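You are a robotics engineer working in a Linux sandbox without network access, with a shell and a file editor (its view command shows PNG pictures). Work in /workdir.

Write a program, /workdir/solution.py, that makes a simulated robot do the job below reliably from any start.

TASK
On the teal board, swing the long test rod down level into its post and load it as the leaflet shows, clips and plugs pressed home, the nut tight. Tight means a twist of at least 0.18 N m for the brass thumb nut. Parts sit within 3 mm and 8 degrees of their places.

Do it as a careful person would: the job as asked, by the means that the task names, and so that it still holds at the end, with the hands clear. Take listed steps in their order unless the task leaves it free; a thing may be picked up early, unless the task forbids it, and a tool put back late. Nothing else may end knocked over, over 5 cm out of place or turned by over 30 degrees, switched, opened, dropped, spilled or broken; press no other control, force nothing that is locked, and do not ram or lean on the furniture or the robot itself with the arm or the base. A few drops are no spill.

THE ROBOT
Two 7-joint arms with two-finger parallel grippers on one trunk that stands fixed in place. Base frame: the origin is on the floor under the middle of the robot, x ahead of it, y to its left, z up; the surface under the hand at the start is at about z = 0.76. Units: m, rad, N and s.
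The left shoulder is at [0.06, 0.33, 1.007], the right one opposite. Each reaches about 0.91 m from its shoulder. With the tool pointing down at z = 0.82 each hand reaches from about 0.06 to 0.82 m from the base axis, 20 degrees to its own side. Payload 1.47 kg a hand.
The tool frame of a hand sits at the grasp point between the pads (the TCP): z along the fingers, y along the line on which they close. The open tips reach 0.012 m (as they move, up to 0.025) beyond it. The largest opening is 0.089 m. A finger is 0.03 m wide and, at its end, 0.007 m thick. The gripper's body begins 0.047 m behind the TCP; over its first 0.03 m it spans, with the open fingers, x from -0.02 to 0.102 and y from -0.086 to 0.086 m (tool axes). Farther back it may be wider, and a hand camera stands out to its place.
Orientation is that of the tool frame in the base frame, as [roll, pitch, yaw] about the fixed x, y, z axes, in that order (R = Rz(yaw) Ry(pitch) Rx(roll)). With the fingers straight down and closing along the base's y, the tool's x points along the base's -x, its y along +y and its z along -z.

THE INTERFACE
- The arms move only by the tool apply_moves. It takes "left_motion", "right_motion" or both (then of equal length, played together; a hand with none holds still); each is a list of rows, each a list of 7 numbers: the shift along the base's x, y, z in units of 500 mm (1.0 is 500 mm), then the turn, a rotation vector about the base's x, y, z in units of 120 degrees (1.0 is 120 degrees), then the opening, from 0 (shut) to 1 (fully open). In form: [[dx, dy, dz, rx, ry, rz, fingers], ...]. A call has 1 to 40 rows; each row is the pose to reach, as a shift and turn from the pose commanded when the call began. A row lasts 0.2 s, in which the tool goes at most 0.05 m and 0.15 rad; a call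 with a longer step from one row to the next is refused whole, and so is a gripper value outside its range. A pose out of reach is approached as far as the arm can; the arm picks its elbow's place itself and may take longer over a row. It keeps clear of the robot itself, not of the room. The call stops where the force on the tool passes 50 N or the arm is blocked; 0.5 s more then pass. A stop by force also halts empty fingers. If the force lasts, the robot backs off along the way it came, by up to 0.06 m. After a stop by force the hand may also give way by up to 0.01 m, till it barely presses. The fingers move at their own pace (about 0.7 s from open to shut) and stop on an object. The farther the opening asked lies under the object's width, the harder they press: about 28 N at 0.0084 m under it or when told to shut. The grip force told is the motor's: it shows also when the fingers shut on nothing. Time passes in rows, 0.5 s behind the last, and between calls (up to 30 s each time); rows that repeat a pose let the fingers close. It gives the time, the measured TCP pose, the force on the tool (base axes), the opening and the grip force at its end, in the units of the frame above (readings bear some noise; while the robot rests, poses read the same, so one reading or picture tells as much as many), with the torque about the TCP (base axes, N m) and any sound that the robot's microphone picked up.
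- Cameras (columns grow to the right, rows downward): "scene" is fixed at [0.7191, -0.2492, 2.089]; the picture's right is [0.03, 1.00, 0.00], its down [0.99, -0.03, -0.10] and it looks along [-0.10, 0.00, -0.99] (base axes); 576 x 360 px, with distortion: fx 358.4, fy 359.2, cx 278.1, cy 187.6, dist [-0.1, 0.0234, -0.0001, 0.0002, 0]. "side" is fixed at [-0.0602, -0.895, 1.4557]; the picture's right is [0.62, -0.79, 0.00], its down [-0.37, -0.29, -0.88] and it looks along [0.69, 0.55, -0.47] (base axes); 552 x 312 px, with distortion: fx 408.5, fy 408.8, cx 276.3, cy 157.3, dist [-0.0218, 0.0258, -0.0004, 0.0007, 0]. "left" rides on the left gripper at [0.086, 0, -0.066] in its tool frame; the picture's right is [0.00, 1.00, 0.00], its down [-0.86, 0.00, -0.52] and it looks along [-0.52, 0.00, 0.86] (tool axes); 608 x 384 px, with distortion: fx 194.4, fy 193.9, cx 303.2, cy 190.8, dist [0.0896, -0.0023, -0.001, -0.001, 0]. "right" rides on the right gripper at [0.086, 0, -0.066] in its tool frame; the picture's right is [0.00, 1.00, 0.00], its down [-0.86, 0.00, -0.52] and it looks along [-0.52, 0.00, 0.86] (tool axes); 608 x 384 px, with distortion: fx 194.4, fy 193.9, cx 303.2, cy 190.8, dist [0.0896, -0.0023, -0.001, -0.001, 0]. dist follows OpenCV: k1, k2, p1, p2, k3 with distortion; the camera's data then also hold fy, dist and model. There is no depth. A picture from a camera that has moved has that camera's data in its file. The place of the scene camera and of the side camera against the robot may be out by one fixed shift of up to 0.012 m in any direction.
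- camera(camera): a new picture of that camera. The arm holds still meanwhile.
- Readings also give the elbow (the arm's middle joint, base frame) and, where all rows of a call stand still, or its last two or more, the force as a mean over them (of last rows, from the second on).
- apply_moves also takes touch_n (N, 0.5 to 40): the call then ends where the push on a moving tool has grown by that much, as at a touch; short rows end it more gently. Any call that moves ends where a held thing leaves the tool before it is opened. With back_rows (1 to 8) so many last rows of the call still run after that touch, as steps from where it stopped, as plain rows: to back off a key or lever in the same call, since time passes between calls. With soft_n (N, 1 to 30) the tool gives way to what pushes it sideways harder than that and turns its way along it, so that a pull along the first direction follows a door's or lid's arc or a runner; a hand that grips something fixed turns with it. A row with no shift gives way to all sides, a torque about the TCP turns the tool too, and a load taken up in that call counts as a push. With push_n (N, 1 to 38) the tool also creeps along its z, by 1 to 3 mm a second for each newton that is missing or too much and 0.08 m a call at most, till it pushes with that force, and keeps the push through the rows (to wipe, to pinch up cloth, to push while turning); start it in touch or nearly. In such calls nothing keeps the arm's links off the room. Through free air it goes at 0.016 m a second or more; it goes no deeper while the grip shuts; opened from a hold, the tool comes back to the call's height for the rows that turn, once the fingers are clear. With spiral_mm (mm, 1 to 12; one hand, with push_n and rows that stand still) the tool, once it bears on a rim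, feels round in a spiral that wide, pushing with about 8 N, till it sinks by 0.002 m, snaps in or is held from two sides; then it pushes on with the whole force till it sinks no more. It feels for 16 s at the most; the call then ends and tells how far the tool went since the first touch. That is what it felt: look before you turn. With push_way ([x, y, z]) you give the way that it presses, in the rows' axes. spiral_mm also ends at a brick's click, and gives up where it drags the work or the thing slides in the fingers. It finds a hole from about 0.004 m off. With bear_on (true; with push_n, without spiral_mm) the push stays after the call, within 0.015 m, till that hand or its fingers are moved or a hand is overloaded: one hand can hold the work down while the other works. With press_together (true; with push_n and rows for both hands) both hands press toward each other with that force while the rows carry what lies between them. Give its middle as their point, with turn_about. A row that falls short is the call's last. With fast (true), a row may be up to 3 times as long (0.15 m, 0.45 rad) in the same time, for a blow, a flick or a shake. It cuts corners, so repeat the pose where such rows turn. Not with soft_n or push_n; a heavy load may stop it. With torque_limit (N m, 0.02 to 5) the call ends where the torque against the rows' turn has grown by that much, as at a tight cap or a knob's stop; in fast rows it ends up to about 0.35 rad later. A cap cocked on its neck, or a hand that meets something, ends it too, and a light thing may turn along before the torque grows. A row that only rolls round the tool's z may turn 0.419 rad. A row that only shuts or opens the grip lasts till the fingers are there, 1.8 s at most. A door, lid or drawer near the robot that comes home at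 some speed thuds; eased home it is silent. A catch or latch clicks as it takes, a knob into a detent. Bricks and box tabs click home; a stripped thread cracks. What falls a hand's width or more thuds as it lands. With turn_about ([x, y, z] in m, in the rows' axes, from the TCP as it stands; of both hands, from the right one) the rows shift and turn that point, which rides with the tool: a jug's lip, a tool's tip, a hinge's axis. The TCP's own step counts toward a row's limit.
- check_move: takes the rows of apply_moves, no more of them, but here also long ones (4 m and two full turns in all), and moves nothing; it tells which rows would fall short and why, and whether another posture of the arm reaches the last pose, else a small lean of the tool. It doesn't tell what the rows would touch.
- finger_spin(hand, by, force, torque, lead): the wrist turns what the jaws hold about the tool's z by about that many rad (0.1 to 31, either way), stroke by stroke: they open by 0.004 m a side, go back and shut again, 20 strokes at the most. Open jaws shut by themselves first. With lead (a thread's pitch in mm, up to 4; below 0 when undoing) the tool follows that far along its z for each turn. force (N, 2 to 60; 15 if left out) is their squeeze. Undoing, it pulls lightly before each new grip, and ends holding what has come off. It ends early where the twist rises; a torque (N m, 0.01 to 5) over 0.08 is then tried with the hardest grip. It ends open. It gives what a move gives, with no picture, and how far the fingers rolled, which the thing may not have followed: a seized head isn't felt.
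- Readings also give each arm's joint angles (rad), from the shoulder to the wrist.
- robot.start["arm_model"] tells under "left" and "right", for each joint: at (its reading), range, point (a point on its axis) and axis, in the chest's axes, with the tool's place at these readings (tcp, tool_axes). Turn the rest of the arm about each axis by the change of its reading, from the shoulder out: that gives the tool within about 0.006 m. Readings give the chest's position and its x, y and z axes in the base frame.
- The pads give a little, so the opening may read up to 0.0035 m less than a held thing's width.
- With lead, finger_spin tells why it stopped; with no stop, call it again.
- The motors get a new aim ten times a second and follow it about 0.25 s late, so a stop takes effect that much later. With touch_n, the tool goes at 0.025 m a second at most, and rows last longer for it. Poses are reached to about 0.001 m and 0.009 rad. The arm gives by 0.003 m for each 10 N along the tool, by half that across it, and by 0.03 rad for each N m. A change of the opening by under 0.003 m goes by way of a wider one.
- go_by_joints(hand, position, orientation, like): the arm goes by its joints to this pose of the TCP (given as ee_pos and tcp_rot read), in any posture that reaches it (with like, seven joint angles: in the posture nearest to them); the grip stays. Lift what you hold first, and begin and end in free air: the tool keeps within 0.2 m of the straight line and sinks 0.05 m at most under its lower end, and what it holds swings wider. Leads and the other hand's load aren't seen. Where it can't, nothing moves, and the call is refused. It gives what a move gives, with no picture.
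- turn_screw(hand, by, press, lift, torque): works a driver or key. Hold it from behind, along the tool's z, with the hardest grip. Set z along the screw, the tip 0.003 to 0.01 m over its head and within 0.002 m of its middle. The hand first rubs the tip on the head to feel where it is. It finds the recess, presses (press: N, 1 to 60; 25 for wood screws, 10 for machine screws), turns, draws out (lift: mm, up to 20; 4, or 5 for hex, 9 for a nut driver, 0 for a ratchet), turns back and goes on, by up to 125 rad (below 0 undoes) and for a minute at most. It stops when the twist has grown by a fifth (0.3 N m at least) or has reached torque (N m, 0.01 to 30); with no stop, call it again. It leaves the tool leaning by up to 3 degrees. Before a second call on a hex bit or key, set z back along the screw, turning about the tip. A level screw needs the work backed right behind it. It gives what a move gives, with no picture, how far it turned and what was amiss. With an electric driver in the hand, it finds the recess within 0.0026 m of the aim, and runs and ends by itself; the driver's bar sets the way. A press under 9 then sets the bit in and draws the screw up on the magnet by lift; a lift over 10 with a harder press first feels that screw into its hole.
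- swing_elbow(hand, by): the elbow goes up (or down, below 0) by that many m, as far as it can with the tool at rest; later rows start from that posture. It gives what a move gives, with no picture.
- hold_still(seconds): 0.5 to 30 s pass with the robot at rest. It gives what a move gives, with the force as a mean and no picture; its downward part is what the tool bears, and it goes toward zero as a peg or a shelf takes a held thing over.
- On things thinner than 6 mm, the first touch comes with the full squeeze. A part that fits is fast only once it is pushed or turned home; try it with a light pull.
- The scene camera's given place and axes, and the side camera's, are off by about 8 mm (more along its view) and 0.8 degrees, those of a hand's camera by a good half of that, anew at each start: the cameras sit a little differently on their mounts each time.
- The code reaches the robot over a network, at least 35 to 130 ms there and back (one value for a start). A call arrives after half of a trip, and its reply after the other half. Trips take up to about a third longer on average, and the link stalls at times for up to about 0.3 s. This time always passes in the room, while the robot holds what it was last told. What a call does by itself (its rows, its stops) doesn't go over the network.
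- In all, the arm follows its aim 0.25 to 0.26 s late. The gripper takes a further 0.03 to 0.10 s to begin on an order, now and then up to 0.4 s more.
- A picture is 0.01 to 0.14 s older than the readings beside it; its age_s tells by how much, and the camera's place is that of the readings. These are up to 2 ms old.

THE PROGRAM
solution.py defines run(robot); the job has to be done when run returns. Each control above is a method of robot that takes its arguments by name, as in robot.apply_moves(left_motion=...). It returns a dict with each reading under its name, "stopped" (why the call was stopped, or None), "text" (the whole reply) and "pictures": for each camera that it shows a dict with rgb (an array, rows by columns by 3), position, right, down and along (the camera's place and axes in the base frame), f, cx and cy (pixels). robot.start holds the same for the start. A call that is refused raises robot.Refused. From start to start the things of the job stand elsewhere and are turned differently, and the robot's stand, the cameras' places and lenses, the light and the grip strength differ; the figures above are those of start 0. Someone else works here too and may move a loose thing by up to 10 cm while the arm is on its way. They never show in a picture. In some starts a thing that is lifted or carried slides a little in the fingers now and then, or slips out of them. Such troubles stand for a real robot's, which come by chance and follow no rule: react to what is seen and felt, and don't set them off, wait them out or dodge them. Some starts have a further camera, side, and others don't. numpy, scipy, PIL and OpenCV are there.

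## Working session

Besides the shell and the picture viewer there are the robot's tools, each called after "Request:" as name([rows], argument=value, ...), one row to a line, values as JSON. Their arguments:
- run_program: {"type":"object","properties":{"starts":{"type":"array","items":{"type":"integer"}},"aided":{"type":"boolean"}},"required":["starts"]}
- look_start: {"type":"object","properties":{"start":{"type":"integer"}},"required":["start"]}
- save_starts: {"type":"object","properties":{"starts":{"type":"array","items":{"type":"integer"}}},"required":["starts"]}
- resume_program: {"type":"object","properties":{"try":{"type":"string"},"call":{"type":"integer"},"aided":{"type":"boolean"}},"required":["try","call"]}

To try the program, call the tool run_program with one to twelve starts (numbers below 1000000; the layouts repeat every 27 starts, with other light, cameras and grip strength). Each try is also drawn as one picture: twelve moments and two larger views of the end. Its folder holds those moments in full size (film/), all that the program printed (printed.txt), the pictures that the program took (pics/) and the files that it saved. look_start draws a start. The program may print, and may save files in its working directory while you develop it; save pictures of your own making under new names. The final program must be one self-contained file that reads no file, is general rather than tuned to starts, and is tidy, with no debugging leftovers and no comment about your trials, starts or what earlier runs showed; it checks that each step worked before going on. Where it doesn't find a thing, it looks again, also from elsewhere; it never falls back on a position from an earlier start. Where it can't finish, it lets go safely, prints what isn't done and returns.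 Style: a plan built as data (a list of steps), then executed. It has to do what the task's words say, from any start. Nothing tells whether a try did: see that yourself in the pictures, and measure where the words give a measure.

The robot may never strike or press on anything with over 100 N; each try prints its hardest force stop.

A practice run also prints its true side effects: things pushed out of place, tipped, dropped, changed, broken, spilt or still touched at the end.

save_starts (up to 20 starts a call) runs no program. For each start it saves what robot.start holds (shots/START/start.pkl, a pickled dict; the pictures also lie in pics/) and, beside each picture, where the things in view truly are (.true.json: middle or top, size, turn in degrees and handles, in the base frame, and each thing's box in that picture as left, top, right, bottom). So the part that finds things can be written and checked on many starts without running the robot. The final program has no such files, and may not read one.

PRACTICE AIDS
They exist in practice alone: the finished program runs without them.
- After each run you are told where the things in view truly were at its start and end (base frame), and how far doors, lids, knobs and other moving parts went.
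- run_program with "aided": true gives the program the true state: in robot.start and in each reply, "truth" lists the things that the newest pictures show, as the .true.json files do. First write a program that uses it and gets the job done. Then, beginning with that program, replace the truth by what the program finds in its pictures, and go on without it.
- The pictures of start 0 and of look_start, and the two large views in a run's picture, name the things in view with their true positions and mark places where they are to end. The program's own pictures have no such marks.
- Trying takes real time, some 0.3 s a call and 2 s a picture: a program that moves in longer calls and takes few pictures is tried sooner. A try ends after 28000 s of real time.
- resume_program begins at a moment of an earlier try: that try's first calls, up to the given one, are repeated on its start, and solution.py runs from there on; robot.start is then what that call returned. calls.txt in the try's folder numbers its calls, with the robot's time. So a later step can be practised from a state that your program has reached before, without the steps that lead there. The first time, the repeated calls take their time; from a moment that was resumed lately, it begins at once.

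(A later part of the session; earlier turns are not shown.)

```bash
cd /workdir; mkdir -p view; python3 -c "
import cv2
for c in ['scene','side','left','right']:
    im=cv2.imread(f'shots/0/pics/000_{c}.png')
    cv2.imwrite(f'view/s0_{c}.png',cv2.resize(im,None,fx=3,fy=3,interpolation=cv2.INTER_CUBIC))
"
python3 - <<'E'
import json,glob
for s in range(40):
    T={}
    for f in glob.glob(f'shots/{s}/pics/*.true.json'):
        for t in json.load(open(f))['things']: T[t['name']]=t
    print(s,len(glob.glob(f'shots/{s}/pics/*.true.json')))
    if s<28:
      for n,t in sorted(T.items()):
        print('   ',n,t['centre'],t.get('size'),t.get('yaw'),t.get('tilt'),t.get('pivot',''),t.get('axis',''),t.get('now',''))
E
```

```text
0 4
    brass thumb nut [0.393, -0.202, 0.77] [0.025, 0.025, 0.014] -124.0 25   
    clip-on bubble level [0.609, -0.314, 0.786] [0.044, 0.016, 0.029] -77.0 0   
    forked rest post [0.575, -0.29, 0.814] [0.022, 0.018, 0.081] -90.0 0   
    large test weight [0.422, -0.043, 0.778] [0.05, 0.05, 0.012] -34.0 0   
    long test rod [0.565, -0.08, 0.977] None None None [0.565, -0.165, 0.857] [1.0, 0.0, 0.0] 54.8
    medium test weight [0.667, 0.25, 0.777] [0.039, 0.039, 0.011] -117.0 0   
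    power link plug [0.406, -0.307, 0.778] [0.028, 0.013, 0.036] 150.0 90   
    small test weight [0.58, 0.297, 0.777] [0.029, 0.029, 0.01] 148.0 0   
    torque stand [0.58, -0.03, 0.882] [0.39, 0.15, 0.219] -90.0 0   
    weight saddle [0.627, 0.317, 0.795] [0.028, 0.022, 0.069] -97.0 0   
1 4
    brass thumb nut [0.346, 0.114, 0.772] [0.025, 0.025, 0.014] -112.0 56   
    clip-on bubble level [0.61, -0.312, 0.786] [0.044, 0.016, 0.029] -14.0 0   
    forked rest post [0.525, -0.29, 0.814] [0.022, 0.018, 0.081] -90.0 0   
    large test weight [0.534, 0.29, 0.778] [0.05, 0.05, 0.012] -13.0 0   
    long test rod [0.515, -0.08, 0.977] None None None [0.515, -0.165, 0.857] [1.0, 0.0, 0.0] 54.8
    medium test weight [0.453, 0.334, 0.765] [0.039, 0.039, 0.011] 63.0 0   
    power link plug [0.534, -0.379, 0.774] [0.028, 0.013, 0.036] 141.0 90   
    small test weight [0.416, -0.032, 0.777] [0.029, 0.029, 0.01] 85.0 0   
    torque stand [0.53, -0.03, 0.882] [0.39, 0.15, 0.219] -90.0 0   
    torque test kit board [0.495, -0.03, 0.775] [0.66, 0.28, 0.03] -90.0 0   
    weight saddle [0.631, 0.199, 0.807] [0.028, 0.022, 0.069] 76.0 0   
2 4
    brass thumb nut [0.551, -0.283, 0.779] [0.025, 0.025, 0.014] 169.0 0   
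    clip-on bubble level [0.383, -0.027, 0.786] [0.044, 0.016, 0.029] -21.0 0   
    forked rest post [0.525, -0.24, 0.814] [0.022, 0.018, 0.081] -90.0 0   
    large test weight [0.484, 0.314, 0.778] [0.05, 0.05, 0.012] -165.0 0   
    long test rod [0.515, -0.03, 0.977] None None None [0.515, -0.115, 0.857] [1.0, 0.0, 0.0] 54.8
    medium test weight [0.404, 0.119, 0.777] [0.039, 0.039, 0.011] 127.0 0   
    power link plug [0.57, -0.203, 0.778] [0.028, 0.013, 0.036] -99.0 90   
    small test weight [0.392, 0.317, 0.777] [0.029, 0.029, 0.01] 134.0 0   
    torque stand [0.53, 0.02, 0.882] [0.39, 0.15, 0.219] -90.0 0   
    weight saddle [0.552, 0.348, 0.807] [0.028, 0.022, 0.069] -21.0 0   
3 4
    black switch box [0.638, -0.21, 0.865] [0.07, 0.032, 0.02] -90.0 0   
    brass thumb nut [0.334, -0.319, 0.772] [0.025, 0.025, 0.014] 179.0 52   
    clip-on bubble level [0.287, -0.213, 0.774] [0.044, 0.016, 0.029] 90.0 0   
    forked rest post [0.475, -0.24, 0.814] [0.022, 0.018, 0.081] -90.0 0   
    large test weight [0.451, 0.316, 0.778] [0.05, 0.05, 0.012] -99.0 0   
    long test rod [0.465, -0.03, 0.977] None None None [0.465, -0.115, 0.857] [1.0, 0.0, 0.0] 54.8
    medium test weight [0.292, 0.244, 0.772] [0.039, 0.039, 0.011] 30.0 22   
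    power link plug [0.587, -0.119, 0.779] [0.028, 0.013, 0.036] 124.0 117   
    red battery lead [0.693, -0.05, 0.88] None None None   
    red crocodile clip [0.759, -0.078, 0.963] [0.044, 0.012, 0.01] -85.0 0   
    red motor switch [0.638, -0.21, 0.878] None None None [0.638, -0.21, 0.876] [1.0, 0.0, 0.0] 12.0
    small test weight [0.335, 0.333, 0.777] [0.029, 0.029, 0.01] -71.0 0   
    torque stand [0.48, 0.02, 0.882] [0.39, 0.15, 0.219] -90.0 0   
    torque test kit board [0.445, 0.02, 0.775] [0.66, 0.28, 0.03] -90.0 0   
    torque test leaflet [0.732, 0.321, 0.893] [0.42, 0.193, 0.265] -94.0 0   
    weight saddle [0.319, 0.037, 0.807] [0.028, 0.022, 0.069] 128.0 0   
4 4
    black switch box [0.638, -0.26, 0.865] [0.07, 0.032, 0.02] -90.0 0   
    brass thumb nut [0.375, -0.062, 0.779] [0.025, 0.025, 0.014] -40.0 0   
    clip-on bubble level [0.289, 0.084, 0.774] [0.044, 0.016, 0.029] -95.0 0   
    forked rest post [0.475, -0.29, 0.814] [0.022, 0.018, 0.081] -90.0 0   
    large test weight [0.488, 0.348, 0.766] [0.05, 0.05, 0.012] 45.0 0   
    long test rod [0.465, -0.08, 0.977] None None None [0.465, -0.165, 0.857] [1.0, 0.0, 0.0] 54.8
    medium test weight [0.321, 0.208, 0.777] [0.039, 0.039, 0.011] -94.0 0   
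    power link plug [0.314, -0.37, 0.774] [0.028, 0.013, 0.036] 81.0 94   
    red battery lead [0.693, -0.1, 0.88] None None None   
    red crocodile clip [0.759, -0.128, 0.963] [0.044, 0.012, 0.01] -85.0 0   
    red motor switch [0.638, -0.26, 0.878] None None None [0.638, -0.26, 0.876] [1.0, 0.0, 0.0] 12.0
    small test weight [0.362, -0.11, 0.777] [0.029, 0.029, 0.01] 180.0 0   
    torque stand [0.48, -0.03, 0.882] [0.39, 0.15, 0.219] -90.0 0   
    torque test kit board [0.445, -0.03, 0.775] [0.66, 0.28, 0.03] -90.0 0   
    weight saddle [0.321, 0.283, 0.807] [0.028, 0.022, 0.069] -32.0 0   
5 4
    black switch box [0.688, -0.36, 0.865] [0.07, 0.032, 0.02] -90.0 0   
    brass thumb nut [0.378, -0.394, 0.779] [0.025, 0.025, 0.014] -139.0 0   
    clip-on bubble level [0.426, -0.446, 0.786] [0.044, 0.016, 0.029] 41.0 0   
    forked rest post [0.525, -0.39, 0.814] [0.022, 0.018, 0.081] -90.0 0   
    large test weight [0.604, 0.177, 0.778] [0.05, 0.05, 0.012] 107.0 0   
    long test rod [0.515, -0.18, 0.977] None None None [0.515, -0.265, 0.857] [1.0, 0.0, 0.0] 54.8
    medium test weight [0.389, 0.206, 0.775] [0.039, 0.039, 0.011] -104.0 30   
    power link plug [0.523, -0.466, 0.778] [0.028, 0.013, 0.036] -28.0 0   
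    red battery lead [0.743, -0.2, 0.88] None None None   
    red crocodile clip [0.808, -0.228, 0.963] [0.044, 0.012, 0.01] -85.0 0   
    red motor switch [0.688, -0.361, 0.878] None None None [0.688, -0.36, 0.876] [1.0, 0.0, 0.0] 12.0
    small test weight [0.351, 0.111, 0.775] [0.029, 0.029, 0.01] 75.0 51   
    torque stand [0.53, -0.13, 0.882] [0.39, 0.15, 0.219] -90.0 0   
    torque test kit board [0.495, -0.13, 0.775] [0.66, 0.28, 0.03] -90.0 0   
    weight saddle [0.49, 0.151, 0.807] [0.028, 0.022, 0.069] -103.0 0   
6 4
    black switch box [0.688, -0.26, 0.865] [0.07, 0.032, 0.02] -90.0 0   
    brass thumb nut [0.337, 0.015, 0.767] [0.025, 0.025, 0.014] -87.0 0   
    clip-on bubble level [0.45, -0.405, 0.768] [0.044, 0.016, 0.029] -145.0 90   
    forked rest post [0.525, -0.29, 0.814] [0.022, 0.018, 0.081] -90.0 0   
    large test weight [0.389, 0.192, 0.778] [0.05, 0.05, 0.012] -18.0 0   
    long test rod [0.515, -0.08, 0.977] None None None [0.515, -0.165, 0.857] [1.0, 0.0, 0.0] 54.8
    medium test weight [0.366, -0.066, 0.777] [0.039, 0.039, 0.011] 42.0 0   
    power link plug [0.428, -0.135, 0.78] [0.028, 0.013, 0.036] -64.0 79   
    red motor switch [0.688, -0.261, 0.878] None None None [0.688, -0.26, 0.876] [1.0, 0.0, 0.0] 12.0
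    small test weight [0.599, 0.258, 0.777] [0.029, 0.029, 0.01] -112.0 0   
    torque stand [0.53, -0.03, 0.882] [0.39, 0.15, 0.219] -90.0 0   
    torque test kit board [0.495, -0.03, 0.775] [0.66, 0.28, 0.03] -90.0 0   
    weight saddle [0.699, -0.035, 0.771] [0.028, 0.022, 0.069] 83.0 90   
7 4
    brass thumb nut [0.647, -0.133, 0.773] [0.025, 0.025, 0.014] 89.0 90   
    clip-on bubble level [0.418, -0.123, 0.786] [0.044, 0.016, 0.029] 157.0 0   
    forked rest post [0.525, -0.34, 0.814] [0.022, 0.018, 0.081] -90.0 0   
    large test weight [0.372, 0.064, 0.778] [0.05, 0.05, 0.012] 149.0 0   
    long test rod [0.515, -0.13, 0.977] None None None [0.515, -0.215, 0.857] [1.0, 0.0, 0.0] 54.8
    medium test weight [0.479, 0.262, 0.773] [0.039, 0.039, 0.011] 161.0 23   
    power link plug [0.376, -0.391, 0.778] [0.028, 0.013, 0.036] 65.0 90   
    small test weight [0.594, 0.223, 0.777] [0.029, 0.029, 0.01] 9.0 0   
    torque stand [0.53, -0.08, 0.882] [0.39, 0.15, 0.219] -90.0 0   
    torque test kit board [0.495, -0.08, 0.775] [0.66, 0.28, 0.03] -90.0 0   
    weight saddle [0.396, 0.205, 0.807] [0.028, 0.022, 0.069] -96.0 0   
8 4
    brass thumb nut [0.46, -0.062, 0.779] [0.025, 0.025, 0.014] -170.0 0   
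    clip-on bubble level [0.425, 0.042, 0.786] [0.044, 0.016, 0.029] -19.0 0   
    forked rest post [0.575, -0.19, 0.814] [0.022, 0.018, 0.081] -90.0 0   
    large test weight [0.434, 0.103, 0.778] [0.05, 0.05, 0.012] 167.0 0   
    long test rod [0.565, 0.02, 0.977] None None None [0.565, -0.065, 0.857] [1.0, 0.0, 0.0] 54.8
    medium test weight [0.416, 0.343, 0.777] [0.039, 0.039, 0.011] -76.0 0   
    power link plug [0.599, -0.243, 0.778] [0.028, 0.013, 0.036] 165.0 90   
    small test weight [0.535, 0.447, 0.765] [0.029, 0.029, 0.01] 34.0 0   
    torque stand [0.58, 0.07, 0.882] [0.39, 0.15, 0.219] -90.0 0   
    torque test kit board [0.545, 0.07, 0.775] [0.66, 0.28, 0.03] -90.0 0   
    weight saddle [0.691, 0.462, 0.771] [0.028, 0.022, 0.069] 177.0 90   
9 4
    brass thumb nut [0.521, -0.216, 0.779] [0.025, 0.025, 0.014] 88.0 0   
    clip-on bubble level [0.61, -0.252, 0.786] [0.044, 0.016, 0.029] 145.0 0   
    forked rest post [0.575, -0.19, 0.814] [0.022, 0.018, 0.081] -90.0 0   
    large test weight [0.64, 0.328, 0.778] [0.05, 0.05, 0.012] -110.0 0   
    long test rod [0.565, 0.02, 0.977] None None None [0.565, -0.065, 0.857] [1.0, 0.0, 0.0] 54.8
    medium test weight [0.392, 0.056, 0.772] [0.039, 0.039, 0.011] 12.0 22   
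    power link plug [0.447, -0.006, 0.778] [0.028, 0.013, 0.036] -176.0 90   
    small test weight [0.388, 0.3, 0.765] [0.029, 0.029, 0.01] 18.0 0   
    torque stand [0.58, 0.07, 0.882] [0.39, 0.15, 0.219] -90.0 0   
    weight saddle [0.441, 0.347, 0.807] [0.028, 0.022, 0.069] -52.0 0   
10 4
    brass thumb nut [0.415, 0.042, 0.779] [0.025, 0.025, 0.014] -109.0 0   
    clip-on bubble level [0.661, -0.338, 0.786] [0.044, 0.016, 0.029] 46.0 0   
    forked rest post [0.575, -0.29, 0.814] [0.022, 0.018, 0.081] -90.0 0   
    large test weight [0.647, 0.232, 0.778] [0.05, 0.05, 0.012] -17.0 0   
    long test rod [0.565, -0.08, 0.977] None None None [0.565, -0.165, 0.857] [1.0, 0.0, 0.0] 54.8
    medium test weight [0.446, -0.101, 0.777] [0.039, 0.039, 0.011] -82.0 0   
    power link plug [0.387, -0.022, 0.778] [0.028, 0.013, 0.036] 73.0 0   
    small test weight [0.443, 0.274, 0.777] [0.029, 0.029, 0.01] -153.0 0   
    torque stand [0.58, -0.03, 0.882] [0.39, 0.15, 0.219] -90.0 0   
    torque test kit board [0.545, -0.03, 0.775] [0.66, 0.28, 0.03] -90.0 0   
    weight saddle [0.577, 0.289, 0.807] [0.028, 0.022, 0.069] 32.0 0   
11 4
    black switch box [0.738, -0.31, 0.865] [0.07, 0.032, 0.02] -90.0 0   
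    brass thumb nut [0.407, 0.141, 0.779] [0.025, 0.025, 0.014] 25.0 0   
    clip-on bubble level [0.479, -0.443, 0.768] [0.044, 0.016, 0.029] -3.0 90   
    forked rest post [0.575, -0.34, 0.814] [0.022, 0.018, 0.081] -90.0 0   
    large test weight [0.441, -0.076, 0.778] [0.05, 0.05, 0.012] 155.0 0   
    long test rod [0.565, -0.13, 0.977] None None None [0.565, -0.215, 0.857] [1.0, 0.0, 0.0] 54.8
    medium test weight [0.527, 0.295, 0.765] [0.039, 0.039, 0.011] 65.0 0   
    power link plug [0.601, -0.434, 0.778] [0.028, 0.013, 0.036] 1.0 0   
    red motor switch [0.738, -0.311, 0.878] None None None [0.738, -0.31, 0.876] [1.0, 0.0, 0.0] 12.0
    small test weight [0.39, -0.192, 0.765] [0.029, 0.029, 0.01] -57.0 0   
    torque stand [0.58, -0.08, 0.882] [0.39, 0.15, 0.219] -90.0 0   
    torque test kit board [0.545, -0.08, 0.775] [0.66, 0.28, 0.03] -90.0 0   
    weight saddle [0.508, 0.162, 0.807] [0.028, 0.022, 0.069] -85.0 0   
12 4
    black switch box [0.688, -0.26, 0.865] [0.07, 0.032, 0.02] -90.0 0   
    brass thumb nut [0.395, -0.007, 0.779] [0.025, 0.025, 0.014] 86.0 0   
    clip-on bubble level [0.411, 0.094, 0.786] [0.044, 0.016, 0.029] -94.0 0   
    forked rest post [0.525, -0.29, 0.814] [0.022, 0.018, 0.081] -90.0 0   
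    large test weight [0.493, 0.345, 0.766] [0.05, 0.05, 0.012] 166.0 0   
    long test rod [0.515, -0.08, 0.977] None None None [0.515, -0.165, 0.857] [1.0, 0.0, 0.0] 54.8
    medium test weight [0.621, 0.252, 0.777] [0.039, 0.039, 0.011] -133.0 0   
    power link plug [0.504, -0.39, 0.778] [0.028, 0.013, 0.036] 154.0 0   
    red battery lead [0.743, -0.1, 0.88] None None None   
    red motor switch [0.688, -0.26, 0.878] None None None [0.688, -0.26, 0.876] [1.0, 0.0, 0.0] 12.0
    small test weight [0.35, -0.245, 0.774] [0.029, 0.029, 0.01] 103.0 45   
    torque stand [0.53, -0.03, 0.882] [0.39, 0.15, 0.219] -90.0 0   
    torque test kit board [0.495, -0.03, 0.775] [0.66, 0.28, 0.03] -90.0 0   
    weight saddle [0.373, 0.246, 0.807] [0.028, 0.022, 0.069] -2.0 0   
13 4
    brass thumb nut [0.346, -0.137, 0.772] [0.025, 0.025, 0.014] -180.0 52   
    clip-on bubble level [0.518, -0.405, 0.786] [0.044, 0.016, 0.029] 116.0 0   
    forked rest post [0.525, -0.34, 0.814] [0.022, 0.018, 0.081] -90.0 0   
    large test weight [0.614, 0.189, 0.778] [0.05, 0.05, 0.012] -14.0 0   
    long test rod [0.515, -0.13, 0.977] None None None [0.515, -0.215, 0.857] [1.0, 0.0, 0.0] 54.8
    medium test weight [0.357, 0.093, 0.777] [0.039, 0.039, 0.011] -133.0 0   
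    power link plug [0.387, -0.215, 0.778] [0.028, 0.013, 0.036] -57.0 90   
    small test weight [0.438, 0.166, 0.777] [0.029, 0.029, 0.01] 37.0 0   
    torque stand [0.53, -0.08, 0.882] [0.39, 0.15, 0.219] -90.0 0   
    torque test kit board [0.495, -0.08, 0.775] [0.66, 0.28, 0.03] -90.0 0   
    weight saddle [0.436, 0.277, 0.795] [0.028, 0.022, 0.069] 96.0 0   
14 4
    black switch box [0.738, -0.21, 0.865] [0.07, 0.032, 0.02] -90.0 0   
    brass thumb nut [0.393, -0.289, 0.773] [0.025, 0.025, 0.014] 90.0 90   
    clip-on bubble level [0.42, 0.058, 0.786] [0.044, 0.016, 0.029] 36.0 0   
    forked rest post [0.575, -0.24, 0.814] [0.022, 0.018, 0.081] -90.0 0   
    large test weight [0.521, 0.314, 0.778] [0.05, 0.05, 0.012] -49.0 0   
    long test rod [0.565, -0.03, 0.977] None None None [0.565, -0.115, 0.857] [1.0, 0.0, 0.0] 54.8
    medium test weight [0.421, 0.307, 0.777] [0.039, 0.039, 0.011] -25.0 0   
    power link plug [0.512, -0.313, 0.778] [0.028, 0.013, 0.036] 32.0 116   
    red motor switch [0.738, -0.211, 0.878] None None None [0.738, -0.21, 0.876] [1.0, 0.0, 0.0] 12.0
    small test weight [0.411, 0.122, 0.777] [0.029, 0.029, 0.01] -132.0 0   
    torque stand [0.58, 0.02, 0.882] [0.39, 0.15, 0.219] -90.0 0   
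    torque test kit board [0.545, 0.02, 0.775] [0.66, 0.28, 0.03] -90.0 0   
    weight saddle [0.674, 0.327, 0.807] [0.028, 0.022, 0.069] -95.0 0   
15 4
    brass thumb nut [0.311, -0.163, 0.779] [0.025, 0.025, 0.014] 64.0 0   
    clip-on bubble level [0.359, 0.026, 0.786] [0.044, 0.016, 0.029] -3.0 0   
    forked rest post [0.475, -0.29, 0.814] [0.022, 0.018, 0.081] -90.0 0   
    large test weight [0.342, 0.283, 0.778] [0.05, 0.05, 0.012] 35.0 0   
    long test rod [0.465, -0.08, 0.977] None None None [0.465, -0.165, 0.857] [1.0, 0.0, 0.0] 54.8
    medium test weight [0.363, 0.182, 0.777] [0.039, 0.039, 0.011] 19.0 0   
    power link plug [0.333, -0.288, 0.778] [0.028, 0.013, 0.036] -115.0 90   
    small test weight [0.325, 0.101, 0.777] [0.029, 0.029, 0.01] 6.0 0   
    torque stand [0.48, -0.03, 0.882] [0.39, 0.15, 0.219] -90.0 0   
    torque test kit board [0.445, -0.03, 0.775] [0.66, 0.28, 0.03] -90.0 0   
    weight saddle [0.408, 0.368, 0.771] [0.028, 0.022, 0.069] 0.0 90   
16 4
    brass thumb nut [0.42, -0.131, 0.779] [0.025, 0.025, 0.014] -30.0 0   
    clip-on bubble level [0.674, -0.145, 0.782] [0.044, 0.016, 0.029] -166.0 90   
    forked rest post [0.525, -0.39, 0.814] [0.022, 0.018, 0.081] -90.0 0   
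    large test weight [0.406, 0.101, 0.778] [0.05, 0.05, 0.012] -91.0 0   
    long test rod [0.515, -0.18, 0.977] None None None [0.515, -0.265, 0.857] [1.0, 0.0, 0.0] 54.8
    medium test weight [0.345, 0.077, 0.773] [0.039, 0.039, 0.011] 82.0 25   
    power link plug [0.613, -0.419, 0.778] [0.028, 0.013, 0.036] -108.0 90   
    small test weight [0.35, -0.271, 0.774] [0.029, 0.029, 0.01] -167.0 48   
    torque stand [0.53, -0.13, 0.882] [0.39, 0.15, 0.219] -90.0 0   
    weight saddle [0.62, 0.146, 0.807] [0.028, 0.022, 0.069] -28.0 0   
17 4
    brass thumb nut [0.385, -0.121, 0.767] [0.025, 0.025, 0.014] 152.0 0   
    clip-on bubble level [0.445, -0.34, 0.786] [0.044, 0.016, 0.029] 93.0 0   
    forked rest post [0.575, -0.34, 0.814] [0.022, 0.018, 0.081] -90.0 0   
    large test weight [0.571, 0.226, 0.778] [0.05, 0.05, 0.012] 148.0 0   
    long test rod [0.565, -0.13, 0.977] None None None [0.565, -0.215, 0.857] [1.0, 0.0, 0.0] 54.8
    medium test weight [0.665, 0.198, 0.777] [0.039, 0.039, 0.011] -71.0 0   
    power link plug [0.614, -0.303, 0.778] [0.028, 0.013, 0.036] -143.0 90   
    small test weight [0.406, -0.058, 0.777] [0.029, 0.029, 0.01] 59.0 0   
    torque stand [0.58, -0.08, 0.882] [0.39, 0.15, 0.219] -90.0 0   
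    weight saddle [0.5, 0.305, 0.771] [0.028, 0.022, 0.069] 169.0 90   
18 4
    black switch box [0.738, -0.21, 0.865] [0.07, 0.032, 0.02] -90.0 0   
    brass thumb nut [0.45, 0.084, 0.779] [0.025, 0.025, 0.014] -104.0 0   
    clip-on bubble level [0.52, -0.258, 0.786] [0.044, 0.016, 0.029] 176.0 0   
    forked rest post [0.575, -0.24, 0.814] [0.022, 0.018, 0.081] -90.0 0   
    large test weight [0.452, 0.16, 0.778] [0.05, 0.05, 0.012] 56.0 0   
    long test rod [0.565, -0.03, 0.977] None None None [0.565, -0.115, 0.857] [1.0, 0.0, 0.0] 54.8
    medium test weight [0.628, 0.388, 0.765] [0.039, 0.039, 0.011] 83.0 0   
    power link plug [0.616, -0.222, 0.778] [0.028, 0.013, 0.036] 129.0 90   
    red motor switch [0.738, -0.211, 0.878] None None None [0.738, -0.21, 0.876] [1.0, 0.0, 0.0] 12.0
    small test weight [0.398, -0.009, 0.773] [0.029, 0.029, 0.01] -30.0 37   
    torque stand [0.58, 0.02, 0.882] [0.39, 0.15, 0.219] -90.0 0   
    torque test kit board [0.545, 0.02, 0.775] [0.66, 0.28, 0.03] -90.0 0   
    weight saddle [0.424, 0.29, 0.807] [0.028, 0.022, 0.069] 19.0 0   
19 4
    black switch box [0.688, -0.31, 0.865] [0.07, 0.032, 0.02] -90.0 0   
    brass thumb nut [0.419, -0.374, 0.779] [0.025, 0.025, 0.014] -71.0 0   
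    clip-on bubble level [0.539, -0.432, 0.768] [0.044, 0.016, 0.029] -70.0 90   
    forked rest post [0.525, -0.34, 0.814] [0.022, 0.018, 0.081] -90.0 0   
    large test weight [0.507, 0.205, 0.778] [0.05, 0.05, 0.012] -170.0 0   
    long test rod [0.515, -0.13, 0.977] None None None [0.515, -0.215, 0.857] [1.0, 0.0, 0.0] 54.8
    medium test weight [0.343, -0.096, 0.773] [0.039, 0.039, 0.011] 138.0 23   
    power link plug [0.632, -0.271, 0.779] [0.028, 0.013, 0.036] -110.0 78   
    red motor switch [0.688, -0.311, 0.878] None None None [0.688, -0.31, 0.876] [1.0, 0.0, 0.0] 12.0
    small test weight [0.345, 0.208, 0.772] [0.029, 0.029, 0.01] -1.0 31   
    torque stand [0.53, -0.08, 0.882] [0.39, 0.15, 0.219] -90.0 0   
    torque test kit board [0.495, -0.08, 0.775] [0.66, 0.28, 0.03] -90.0 0   
    weight saddle [0.687, -0.011, 0.771] [0.028, 0.022, 0.069] -93.0 90   
20 4
    brass thumb nut [0.605, -0.347, 0.779] [0.025, 0.025, 0.014] -81.0 0   
    clip-on bubble level [0.366, -0.173, 0.786] [0.044, 0.016, 0.029] -16.0 0   
    forked rest post [0.525, -0.34, 0.814] [0.022, 0.018, 0.081] -90.0 0   
    large test weight [0.378, -0.001, 0.778] [0.05, 0.05, 0.012] 103.0 0   
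    long test rod [0.515, -0.13, 0.977] None None None [0.515, -0.215, 0.857] [1.0, 0.0, 0.0] 54.8
    medium test weight [0.518, 0.244, 0.777] [0.039, 0.039, 0.011] -38.0 0   
    power link plug [0.39, -0.358, 0.778] [0.028, 0.013, 0.036] 38.0 90   
    small test weight [0.41, -0.11, 0.777] [0.029, 0.029, 0.01] 117.0 0   
    torque stand [0.53, -0.08, 0.882] [0.39, 0.15, 0.219] -90.0 0   
    weight saddle [0.436, 0.143, 0.807] [0.028, 0.022, 0.069] -174.0 0   
21 4
    brass thumb nut [0.612, -0.389, 0.779] [0.025, 0.025, 0.014] 41.0 0   
    clip-on bubble level [0.524, -0.352, 0.786] [0.044, 0.016, 0.029] 50.0 0   
    forked rest post [0.575, -0.34, 0.814] [0.022, 0.018, 0.081] -90.0 0   
    large test weight [0.422, 0.229, 0.778] [0.05, 0.05, 0.012] 27.0 0   
    long test rod [0.565, -0.13, 0.977] None None None [0.565, -0.215, 0.857] [1.0, 0.0, 0.0] 54.8
    medium test weight [0.406, 0.007, 0.777] [0.039, 0.039, 0.011] -140.0 0   
    power link plug [0.453, -0.141, 0.778] [0.028, 0.013, 0.036] 68.0 90   
    small test weight [0.399, 0.152, 0.773] [0.029, 0.029, 0.01] 43.0 40   
    torque stand [0.58, -0.08, 0.882] [0.39, 0.15, 0.219] -90.0 0   
    weight saddle [0.681, -0.102, 0.807] [0.028, 0.022, 0.069] 82.0 0   
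22 4
    brass thumb nut [0.701, -0.304, 0.779] [0.025, 0.025, 0.014] 179.0 0   
    clip-on bubble level [0.623, -0.434, 0.774] [0.044, 0.016, 0.029] -112.0 0   
    forked rest post [0.625, -0.34, 0.814] [0.022, 0.018, 0.081] -90.0 0   
    large test weight [0.531, 0.287, 0.766] [0.05, 0.05, 0.012] -27.0 0   
    long test rod [0.615, -0.13, 0.977] None None None [0.615, -0.215, 0.857] [1.0, 0.0, 0.0] 54.8
    medium test weight [0.684, 0.262, 0.773] [0.039, 0.039, 0.011] -40.0 23   
    power link plug [0.58, -0.374, 0.778] [0.028, 0.013, 0.036] 115.0 90   
    small test weight [0.485, 0.191, 0.777] [0.029, 0.029, 0.01] -51.0 0   
    torque stand [0.63, -0.08, 0.882] [0.39, 0.15, 0.219] -90.0 0   
    torque test kit board [0.595, -0.08, 0.775] [0.66, 0.28, 0.03] -90.0 0   
    weight saddle [0.678, 0.151, 0.807] [0.028, 0.022, 0.069] 42.0 0   
23 4
    black switch box [0.688, -0.16, 0.865] [0.07, 0.032, 0.02] -90.0 0   
    brass thumb nut [0.365, 0.025, 0.779] [0.025, 0.025, 0.014] -65.0 0   
    clip-on bubble level [0.622, -0.201, 0.786] [0.044, 0.016, 0.029] 125.0 0   
    forked rest post [0.525, -0.19, 0.814] [0.022, 0.018, 0.081] -90.0 0   
    large test weight [0.351, 0.32, 0.777] [0.05, 0.05, 0.012] 78.0 26   
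    long test rod [0.515, 0.02, 0.977] None None None [0.515, -0.065, 0.857] [1.0, 0.0, 0.0] 54.8
    medium test weight [0.543, 0.372, 0.777] [0.039, 0.039, 0.011] -57.0 0   
    power link plug [0.492, -0.201, 0.778] [0.028, 0.013, 0.036] 116.0 90   
    red battery lead [0.743, 0.0, 0.88] None None None   
    red motor switch [0.688, -0.16, 0.878] None None None [0.688, -0.16, 0.876] [1.0, 0.0, 0.0] 12.0
    small test weight [0.378, 0.224, 0.777] [0.029, 0.029, 0.01] 31.0 0   
    torque stand [0.53, 0.07, 0.882] [0.39, 0.15, 0.219] -90.0 0   
    torque test kit board [0.495, 0.07, 0.775] [0.66, 0.28, 0.03] -90.0 0   
    weight saddle [0.618, 0.334, 0.807] [0.028, 0.022, 0.069] 155.0 0   
24 4
    brass thumb nut [0.744, -0.063, 0.772] [0.025, 0.025, 0.014] -134.0 50   
    clip-on bubble level [0.501, -0.074, 0.786] [0.044, 0.016, 0.029] 53.0 0   
    forked rest post [0.625, -0.34, 0.814] [0.022, 0.018, 0.081] -90.0 0   
    large test weight [0.679, 0.261, 0.774] [0.05, 0.05, 0.012] -82.0 19   
    long test rod [0.615, -0.13, 0.977] None None None [0.615, -0.215, 0.857] [1.0, 0.0, 0.0] 54.8
    medium test weight [0.469, 0.164, 0.777] [0.039, 0.039, 0.011] -32.0 0   
    power link plug [0.696, -0.35, 0.778] [0.028, 0.013, 0.036] -94.0 90   
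    small test weight [0.521, -0.213, 0.777] [0.029, 0.029, 0.01] -94.0 0   
    torque stand [0.63, -0.08, 0.882] [0.39, 0.15, 0.219] -90.0 0   
    weight saddle [0.553, 0.245, 0.807] [0.028, 0.022, 0.069] 163.0 0   
25 4
    brass thumb nut [0.553, -0.477, 0.767] [0.025, 0.025, 0.014] 163.0 0   
    clip-on bubble level [0.352, -0.477, 0.768] [0.044, 0.016, 0.029] -3.0 90   
    forked rest post [0.525, -0.39, 0.814] [0.022, 0.018, 0.081] -90.0 0   
    large test weight [0.523, 0.246, 0.766] [0.05, 0.05, 0.012] -71.0 0   
    long test rod [0.515, -0.18, 0.977] None None None [0.515, -0.265, 0.857] [1.0, 0.0, 0.0] 54.8
    medium test weight [0.346, -0.045, 0.773] [0.039, 0.039, 0.011] -104.0 26   
    power link plug [0.558, -0.438, 0.778] [0.028, 0.013, 0.036] -18.0 90   
    small test weight [0.401, 0.069, 0.777] [0.029, 0.029, 0.01] -23.0 0   
    torque stand [0.53, -0.13, 0.882] [0.39, 0.15, 0.219] -90.0 0   
    torque test kit board [0.495, -0.13, 0.775] [0.66, 0.28, 0.03] -90.0 0   
    weight saddle [0.625, 0.155, 0.807] [0.028, 0.022, 0.069] 16.0 0   
26 4
    brass thumb nut [0.447, -0.248, 0.779] [0.025, 0.025, 0.014] 27.0 0   
    clip-on bubble level [0.392, -0.231, 0.774] [0.044, 0.016, 0.029] -48.0 0   
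    forked rest post [0.575, -0.19, 0.814] [0.022, 0.018, 0.081] -90.0 0   
    large test weight [0.454, 0.346, 0.778] [0.05, 0.05, 0.012] 171.0 0   
    long test rod [0.565, 0.02, 0.977] None None None [0.565, -0.065, 0.857] [1.0, 0.0, 0.0] 54.8
    medium test weight [0.432, 0.276, 0.777] [0.039, 0.039, 0.011] 96.0 0   
    power link plug [0.655, -0.201, 0.778] [0.028, 0.013, 0.036] 19.0 90   
    small test weight [0.441, 0.111, 0.777] [0.029, 0.029, 0.01] -56.0 0   
    torque stand [0.58, 0.07, 0.882] [0.39, 0.15, 0.219] -90.0 0   
    torque test kit board [0.545, 0.07, 0.775] [0.66, 0.28, 0.03] -90.0 0   
    weight saddle [0.54, 0.308, 0.807] [0.028, 0.022, 0.069] -52.0 0   
27 4
    brass thumb nut [0.393, -0.202, 0.77] [0.025, 0.025, 0.014] -124.0 25   
    clip-on bubble level [0.609, -0.314, 0.786] [0.044, 0.016, 0.029] -77.0 0   
    forked rest post [0.575, -0.29, 0.814] [0.022, 0.018, 0.081] -90.0 0   
    large test weight [0.422, -0.043, 0.778] [0.05, 0.05, 0.012] -34.0 0   
    long test rod [0.565, -0.08, 0.977] None None None [0.565, -0.165, 0.857] [1.0, 0.0, 0.0] 54.8
    medium test weight [0.667, 0.25, 0.777] [0.039, 0.039, 0.011] -117.0 0   
    power link plug [0.406, -0.307, 0.778] [0.028, 0.013, 0.036] 150.0 90   
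    small test weight [0.58, 0.297, 0.777] [0.029, 0.029, 0.01] 148.0 0   
    torque stand [0.58, -0.03, 0.882] [0.39, 0.15, 0.219] -90.0 0   
    torque test kit board [0.545, -0.03, 0.775] [0.66, 0.28, 0.03] -90.0 0   
    weight saddle [0.627, 0.317, 0.795] [0.028, 0.022, 0.069] -97.0 0   
28 4
29 4
30 4
31 4
32 4
33 4
34 4
35 4
36 4
37 4
38 4
39 4
```

View /workdir/view/s0_scene.png

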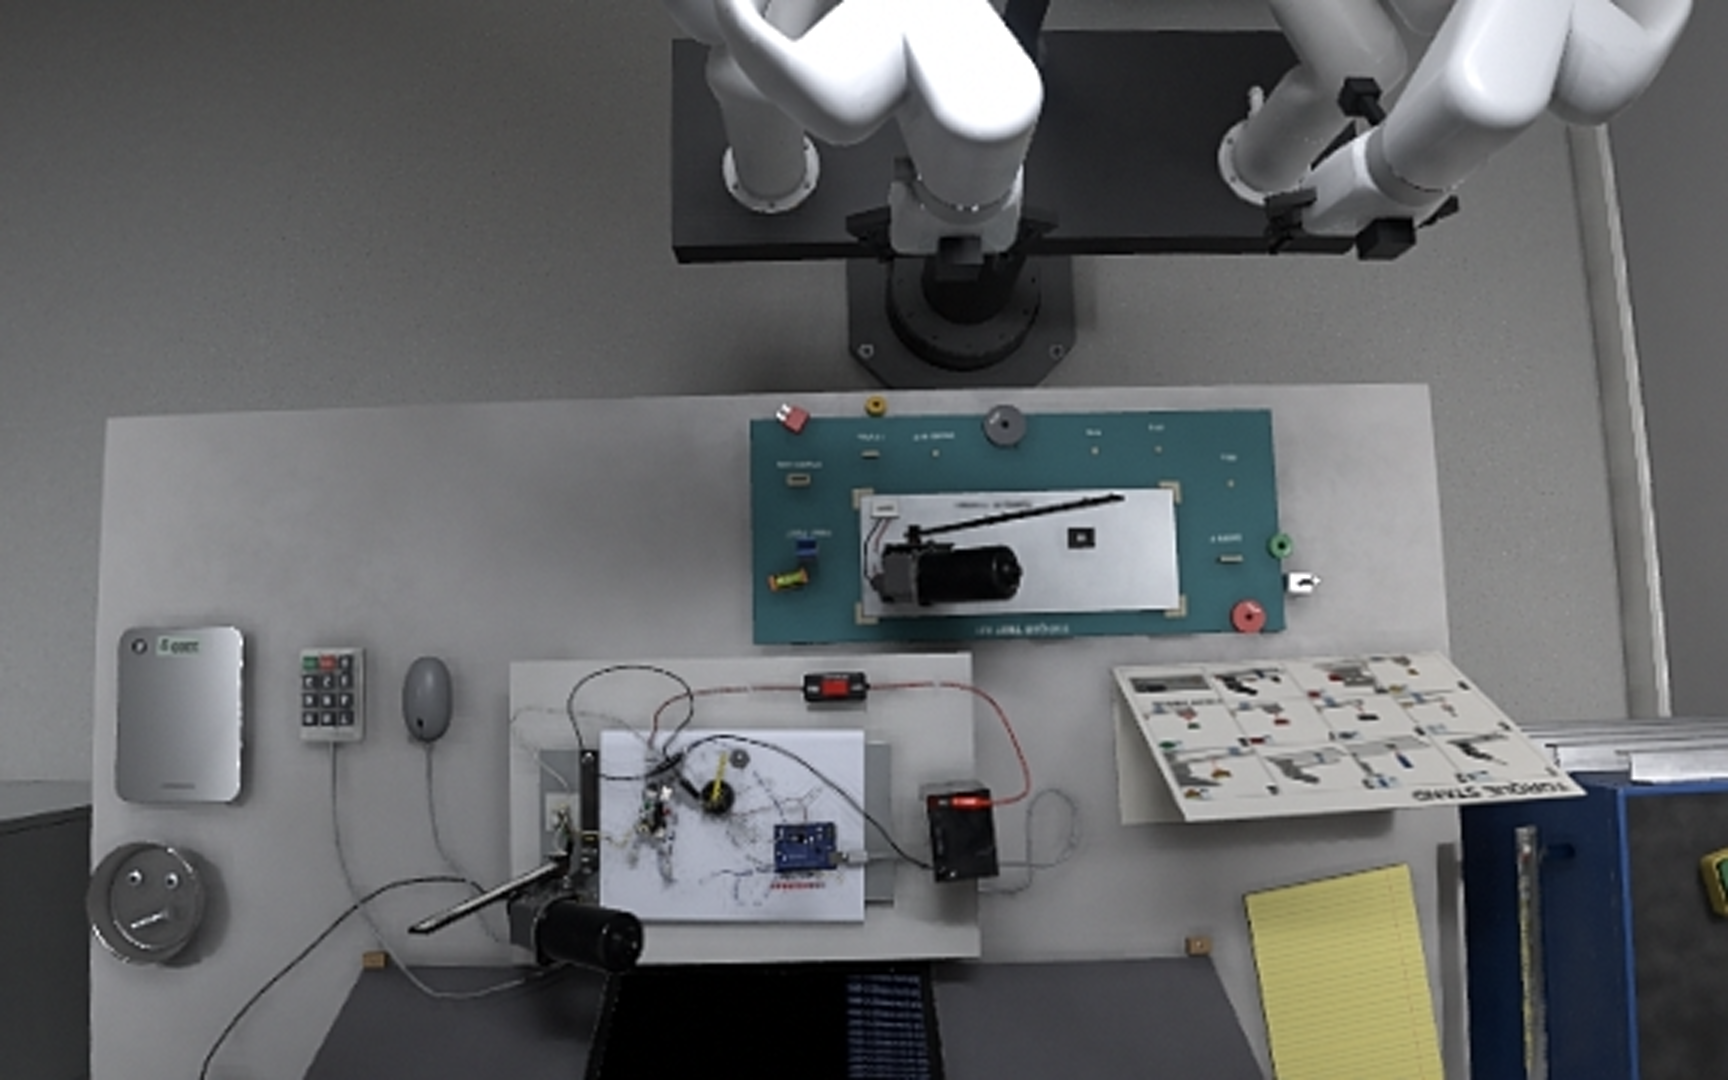

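View /workdir/view/s0_left.png

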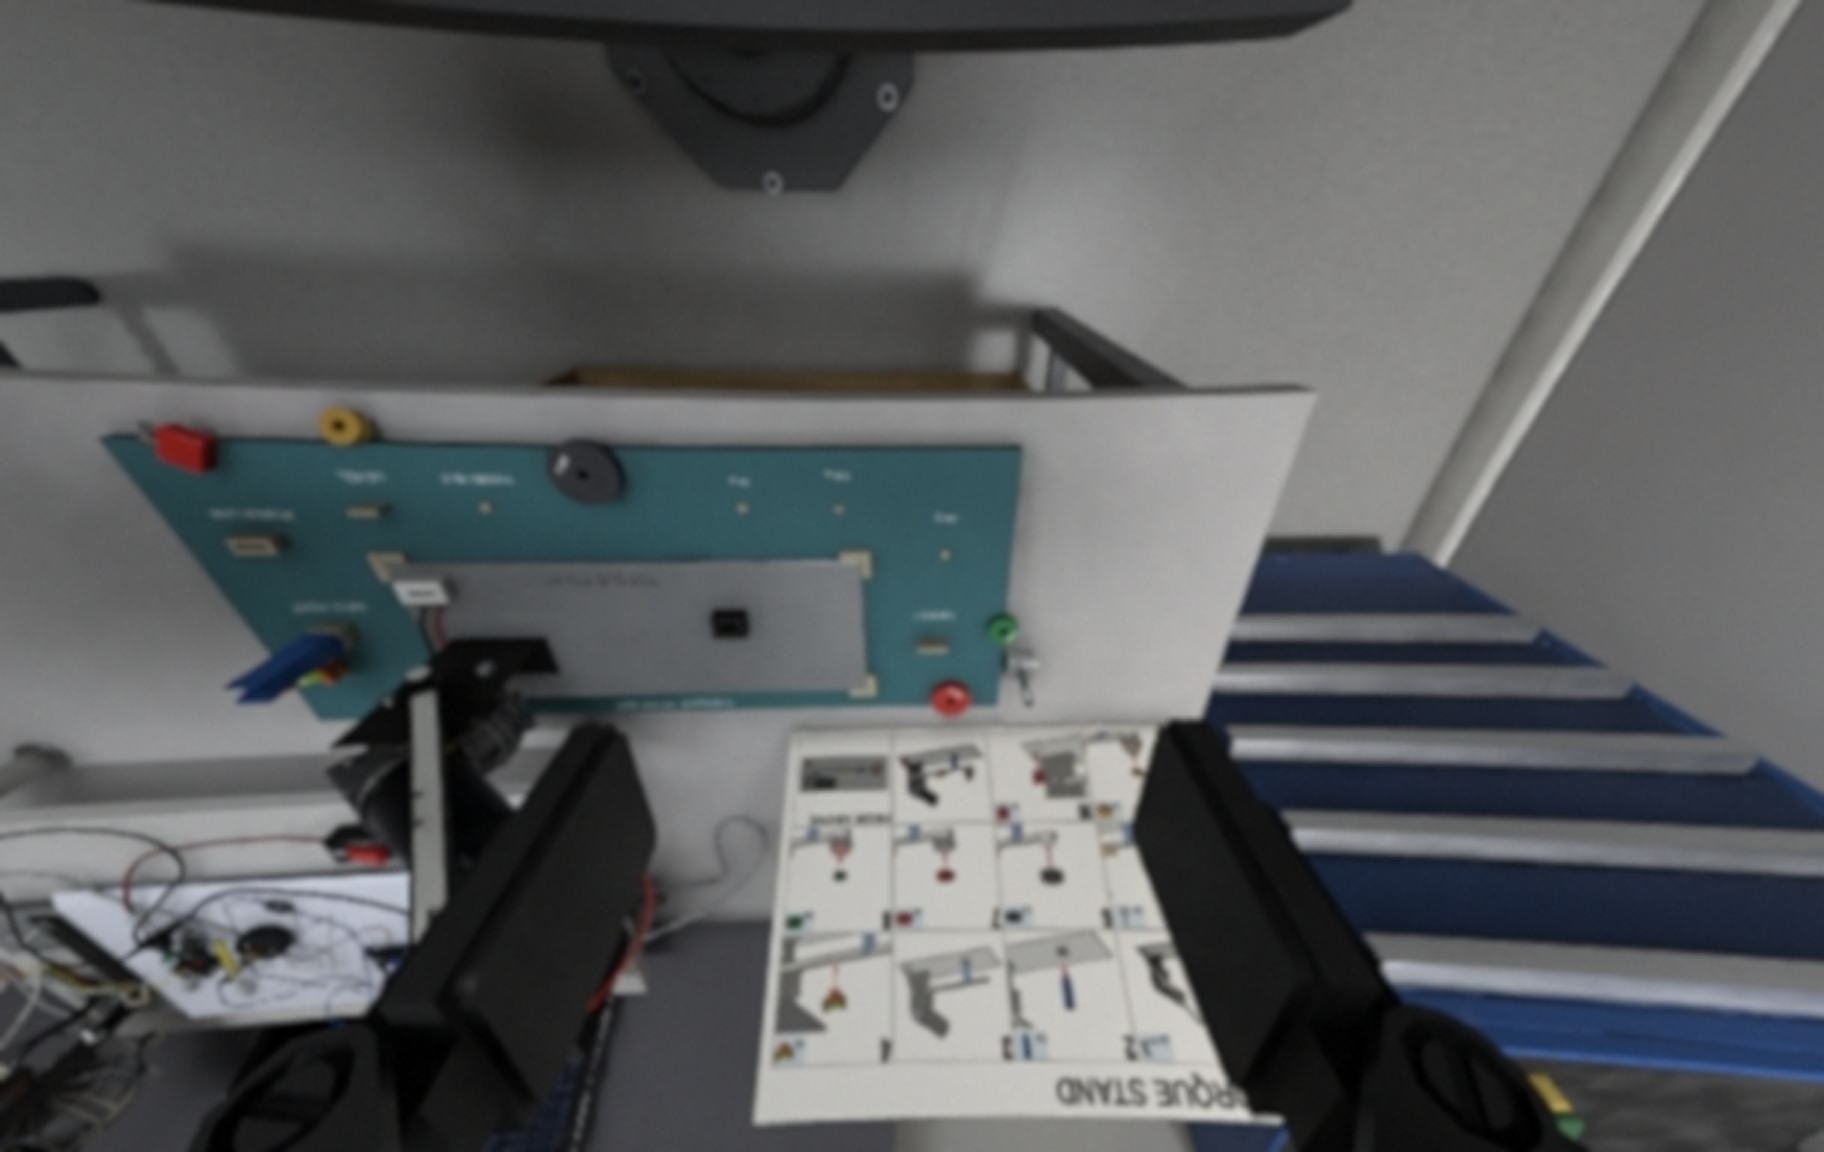

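View /workdir/view/s0_side.png

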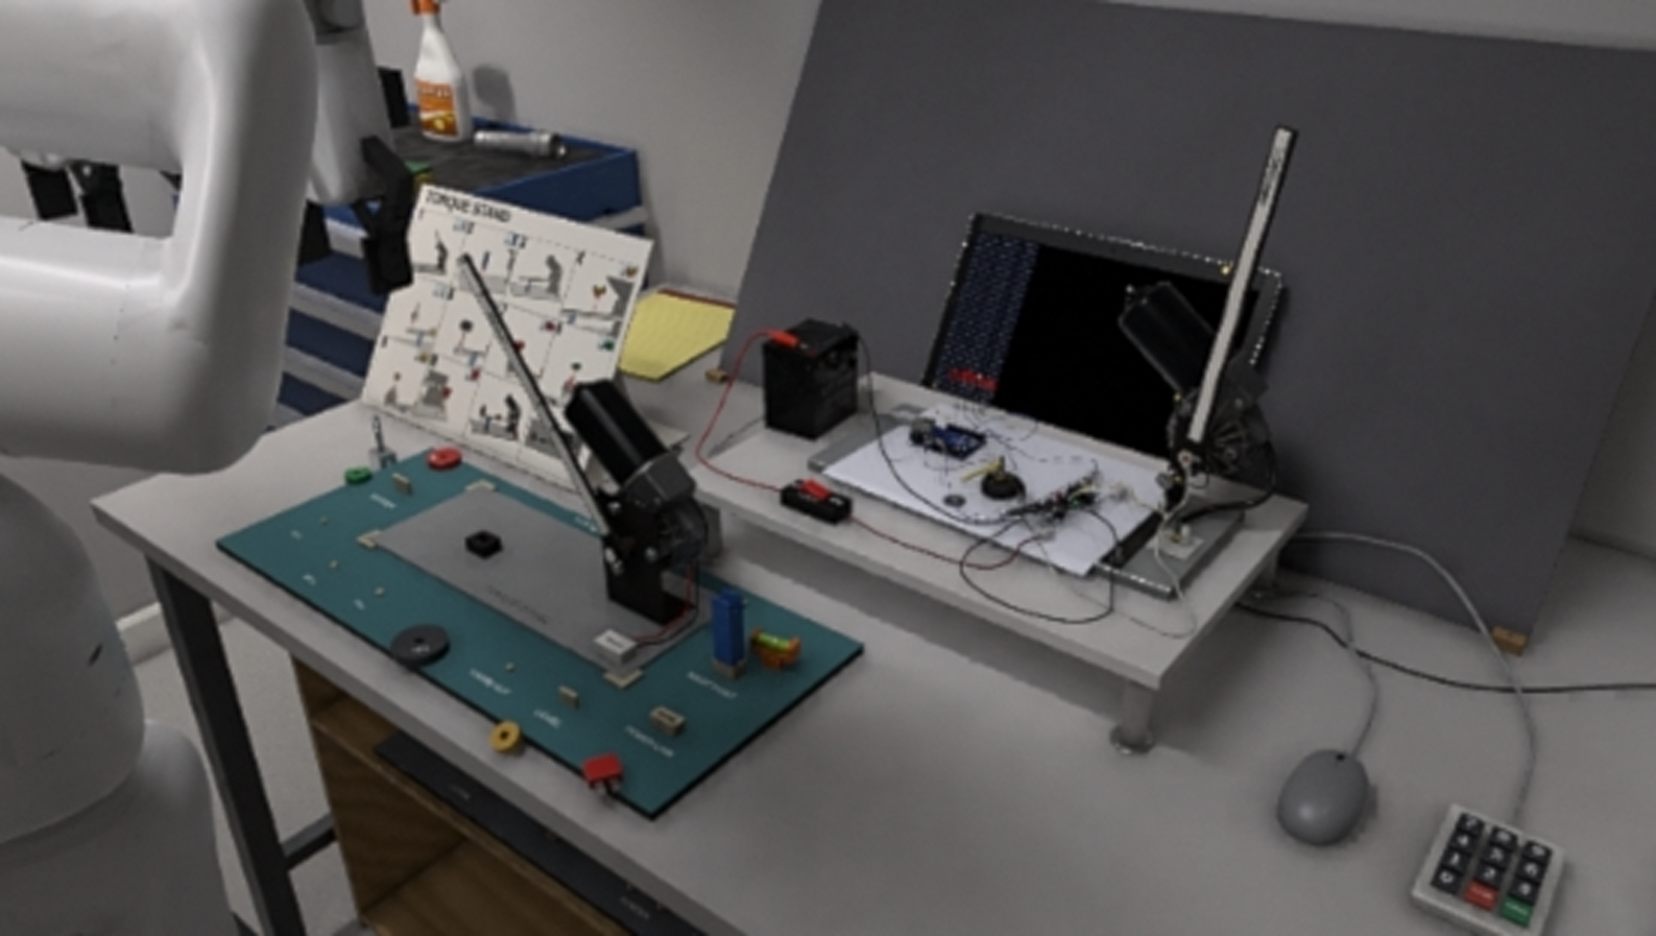

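```bash
cd /workdir; mkdir -p dev; cat > dev/lib0.py <<'E'
import numpy as np, cv2, pickle
from scipy.spatial.transform import Rotation as Rot

CAM_P = np.array([0.086, 0, -0.066])
CAM_ALONG = np.array([-0.5183, 0, 0.8552])

def unit(v):
    v = np.asarray(v, float); return v / np.linalg.norm(v)

def frame(z, y):
    z = unit(z); y = np.asarray(y, float); y = unit(y - z * (y @ z))
    return np.column_stack([np.cross(y, z), y, z])

def down(yaw=0.0):
    return Rot.from_euler('z', yaw, degrees=True).as_matrix() @ np.diag([-1.0, 1.0, -1.0])

class Arm:
    def __init__(s, robot, side):
        s.robot, s.side = robot, side
        s.last = robot.start
        s.p, s.R = s.meas()
        s.g = min(1.0, s.last[side + '_opening'] / 0.089)
    def meas(s):
        return np.array(s.last[s.side + '_ee_pos']), Rot.from_euler('xyz', s.last[s.side + '_tcp_rot']).as_matrix()
    def move(s, p=None, R=None, g=None, step=0.045, turn=0.14, hold=0, **kw):
        p = s.p if p is None else np.asarray(p, float); R = s.R if R is None else R
        g = s.g if g is None else g
        while True:
            d = p - s.p; w = Rot.from_matrix(R @ s.R.T).as_rotvec()
            n = max(1, int(np.ceil(np.linalg.norm(d) / step)), int(np.ceil(np.linalg.norm(w) / turn)))
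            m = min(n, 40 - hold)
            rows = [list(d * (i + 1) / n / 0.5) + list(w * (i + 1) / n / np.radians(120)) + [g] for i in range(m)]
            rows += [rows[-1]] * hold
            s.last = s.robot.apply_moves(**{s.side + '_motion': [[float(x) for x in r] for r in rows]}, **kw)
            s.g = g
            if s.last['stopped']:
                s.p, s.R = s.meas(); print('stopped', s.last['stopped']); return s.last
            s.p = s.p + d * m / n; s.R = Rot.from_rotvec(w * m / n).as_matrix() @ s.R
            if m == n: return s.last
    def look_pose(s, target, dist, along, right=(0, 1, 0)):
        a = unit(along); r = np.asarray(right, float); r = unit(r - a * (r @ a))
        Rc = np.column_stack([r, np.cross(a, r), a])
        Ct = np.column_stack([[0, 1, 0], np.cross(CAM_ALONG, [0, 1, 0]), CAM_ALONG])
        R = Rc @ Ct.T
        return np.asarray(target) - a * dist - R @ CAM_P, R
    def snap(s, name):
        r = s.robot.camera(camera=s.side)
        pic = r['pictures'][s.side]
        pickle.dump({'pic': pic, 'pose': s.meas(), 'truth': r.get('truth')}, open(name + '.pkl', 'wb'))
        return pic
E
cat > dev/ex1.py <<'E'
def run(robot):
    print(robot.start.get('truth'))
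    L = Arm(robot, 'left')
    c = np.array([0.695, 0.321, 0.885])
    n = unit([0.9, -0.06, -0.38]); up = unit([0.38, -0.03, 0.9]); lf = unit([0.07, 1, 0])
    p, R = L.look_pose(c, 0.30, n, lf)
    r = L.move(p, R); print(r['text']); print({k: type(v) for k, v in r.items()}, r['pictures'].keys())
    L.snap('all')
    for i, v in enumerate([0.08, 0.0, -0.07]):
        for j, u in enumerate([0.15, 0.05, -0.05, -0.15]):
            p, R = L.look_pose(c + up * v + lf * u, 0.15, n, lf)
            r = L.move(p, R)
            print(i, j, L.meas()[0] - p)
            L.snap(f'leaf{i}{j}')
E
cat dev/lib0.py dev/ex1.py > solution.py
```

```text
(no output)
```

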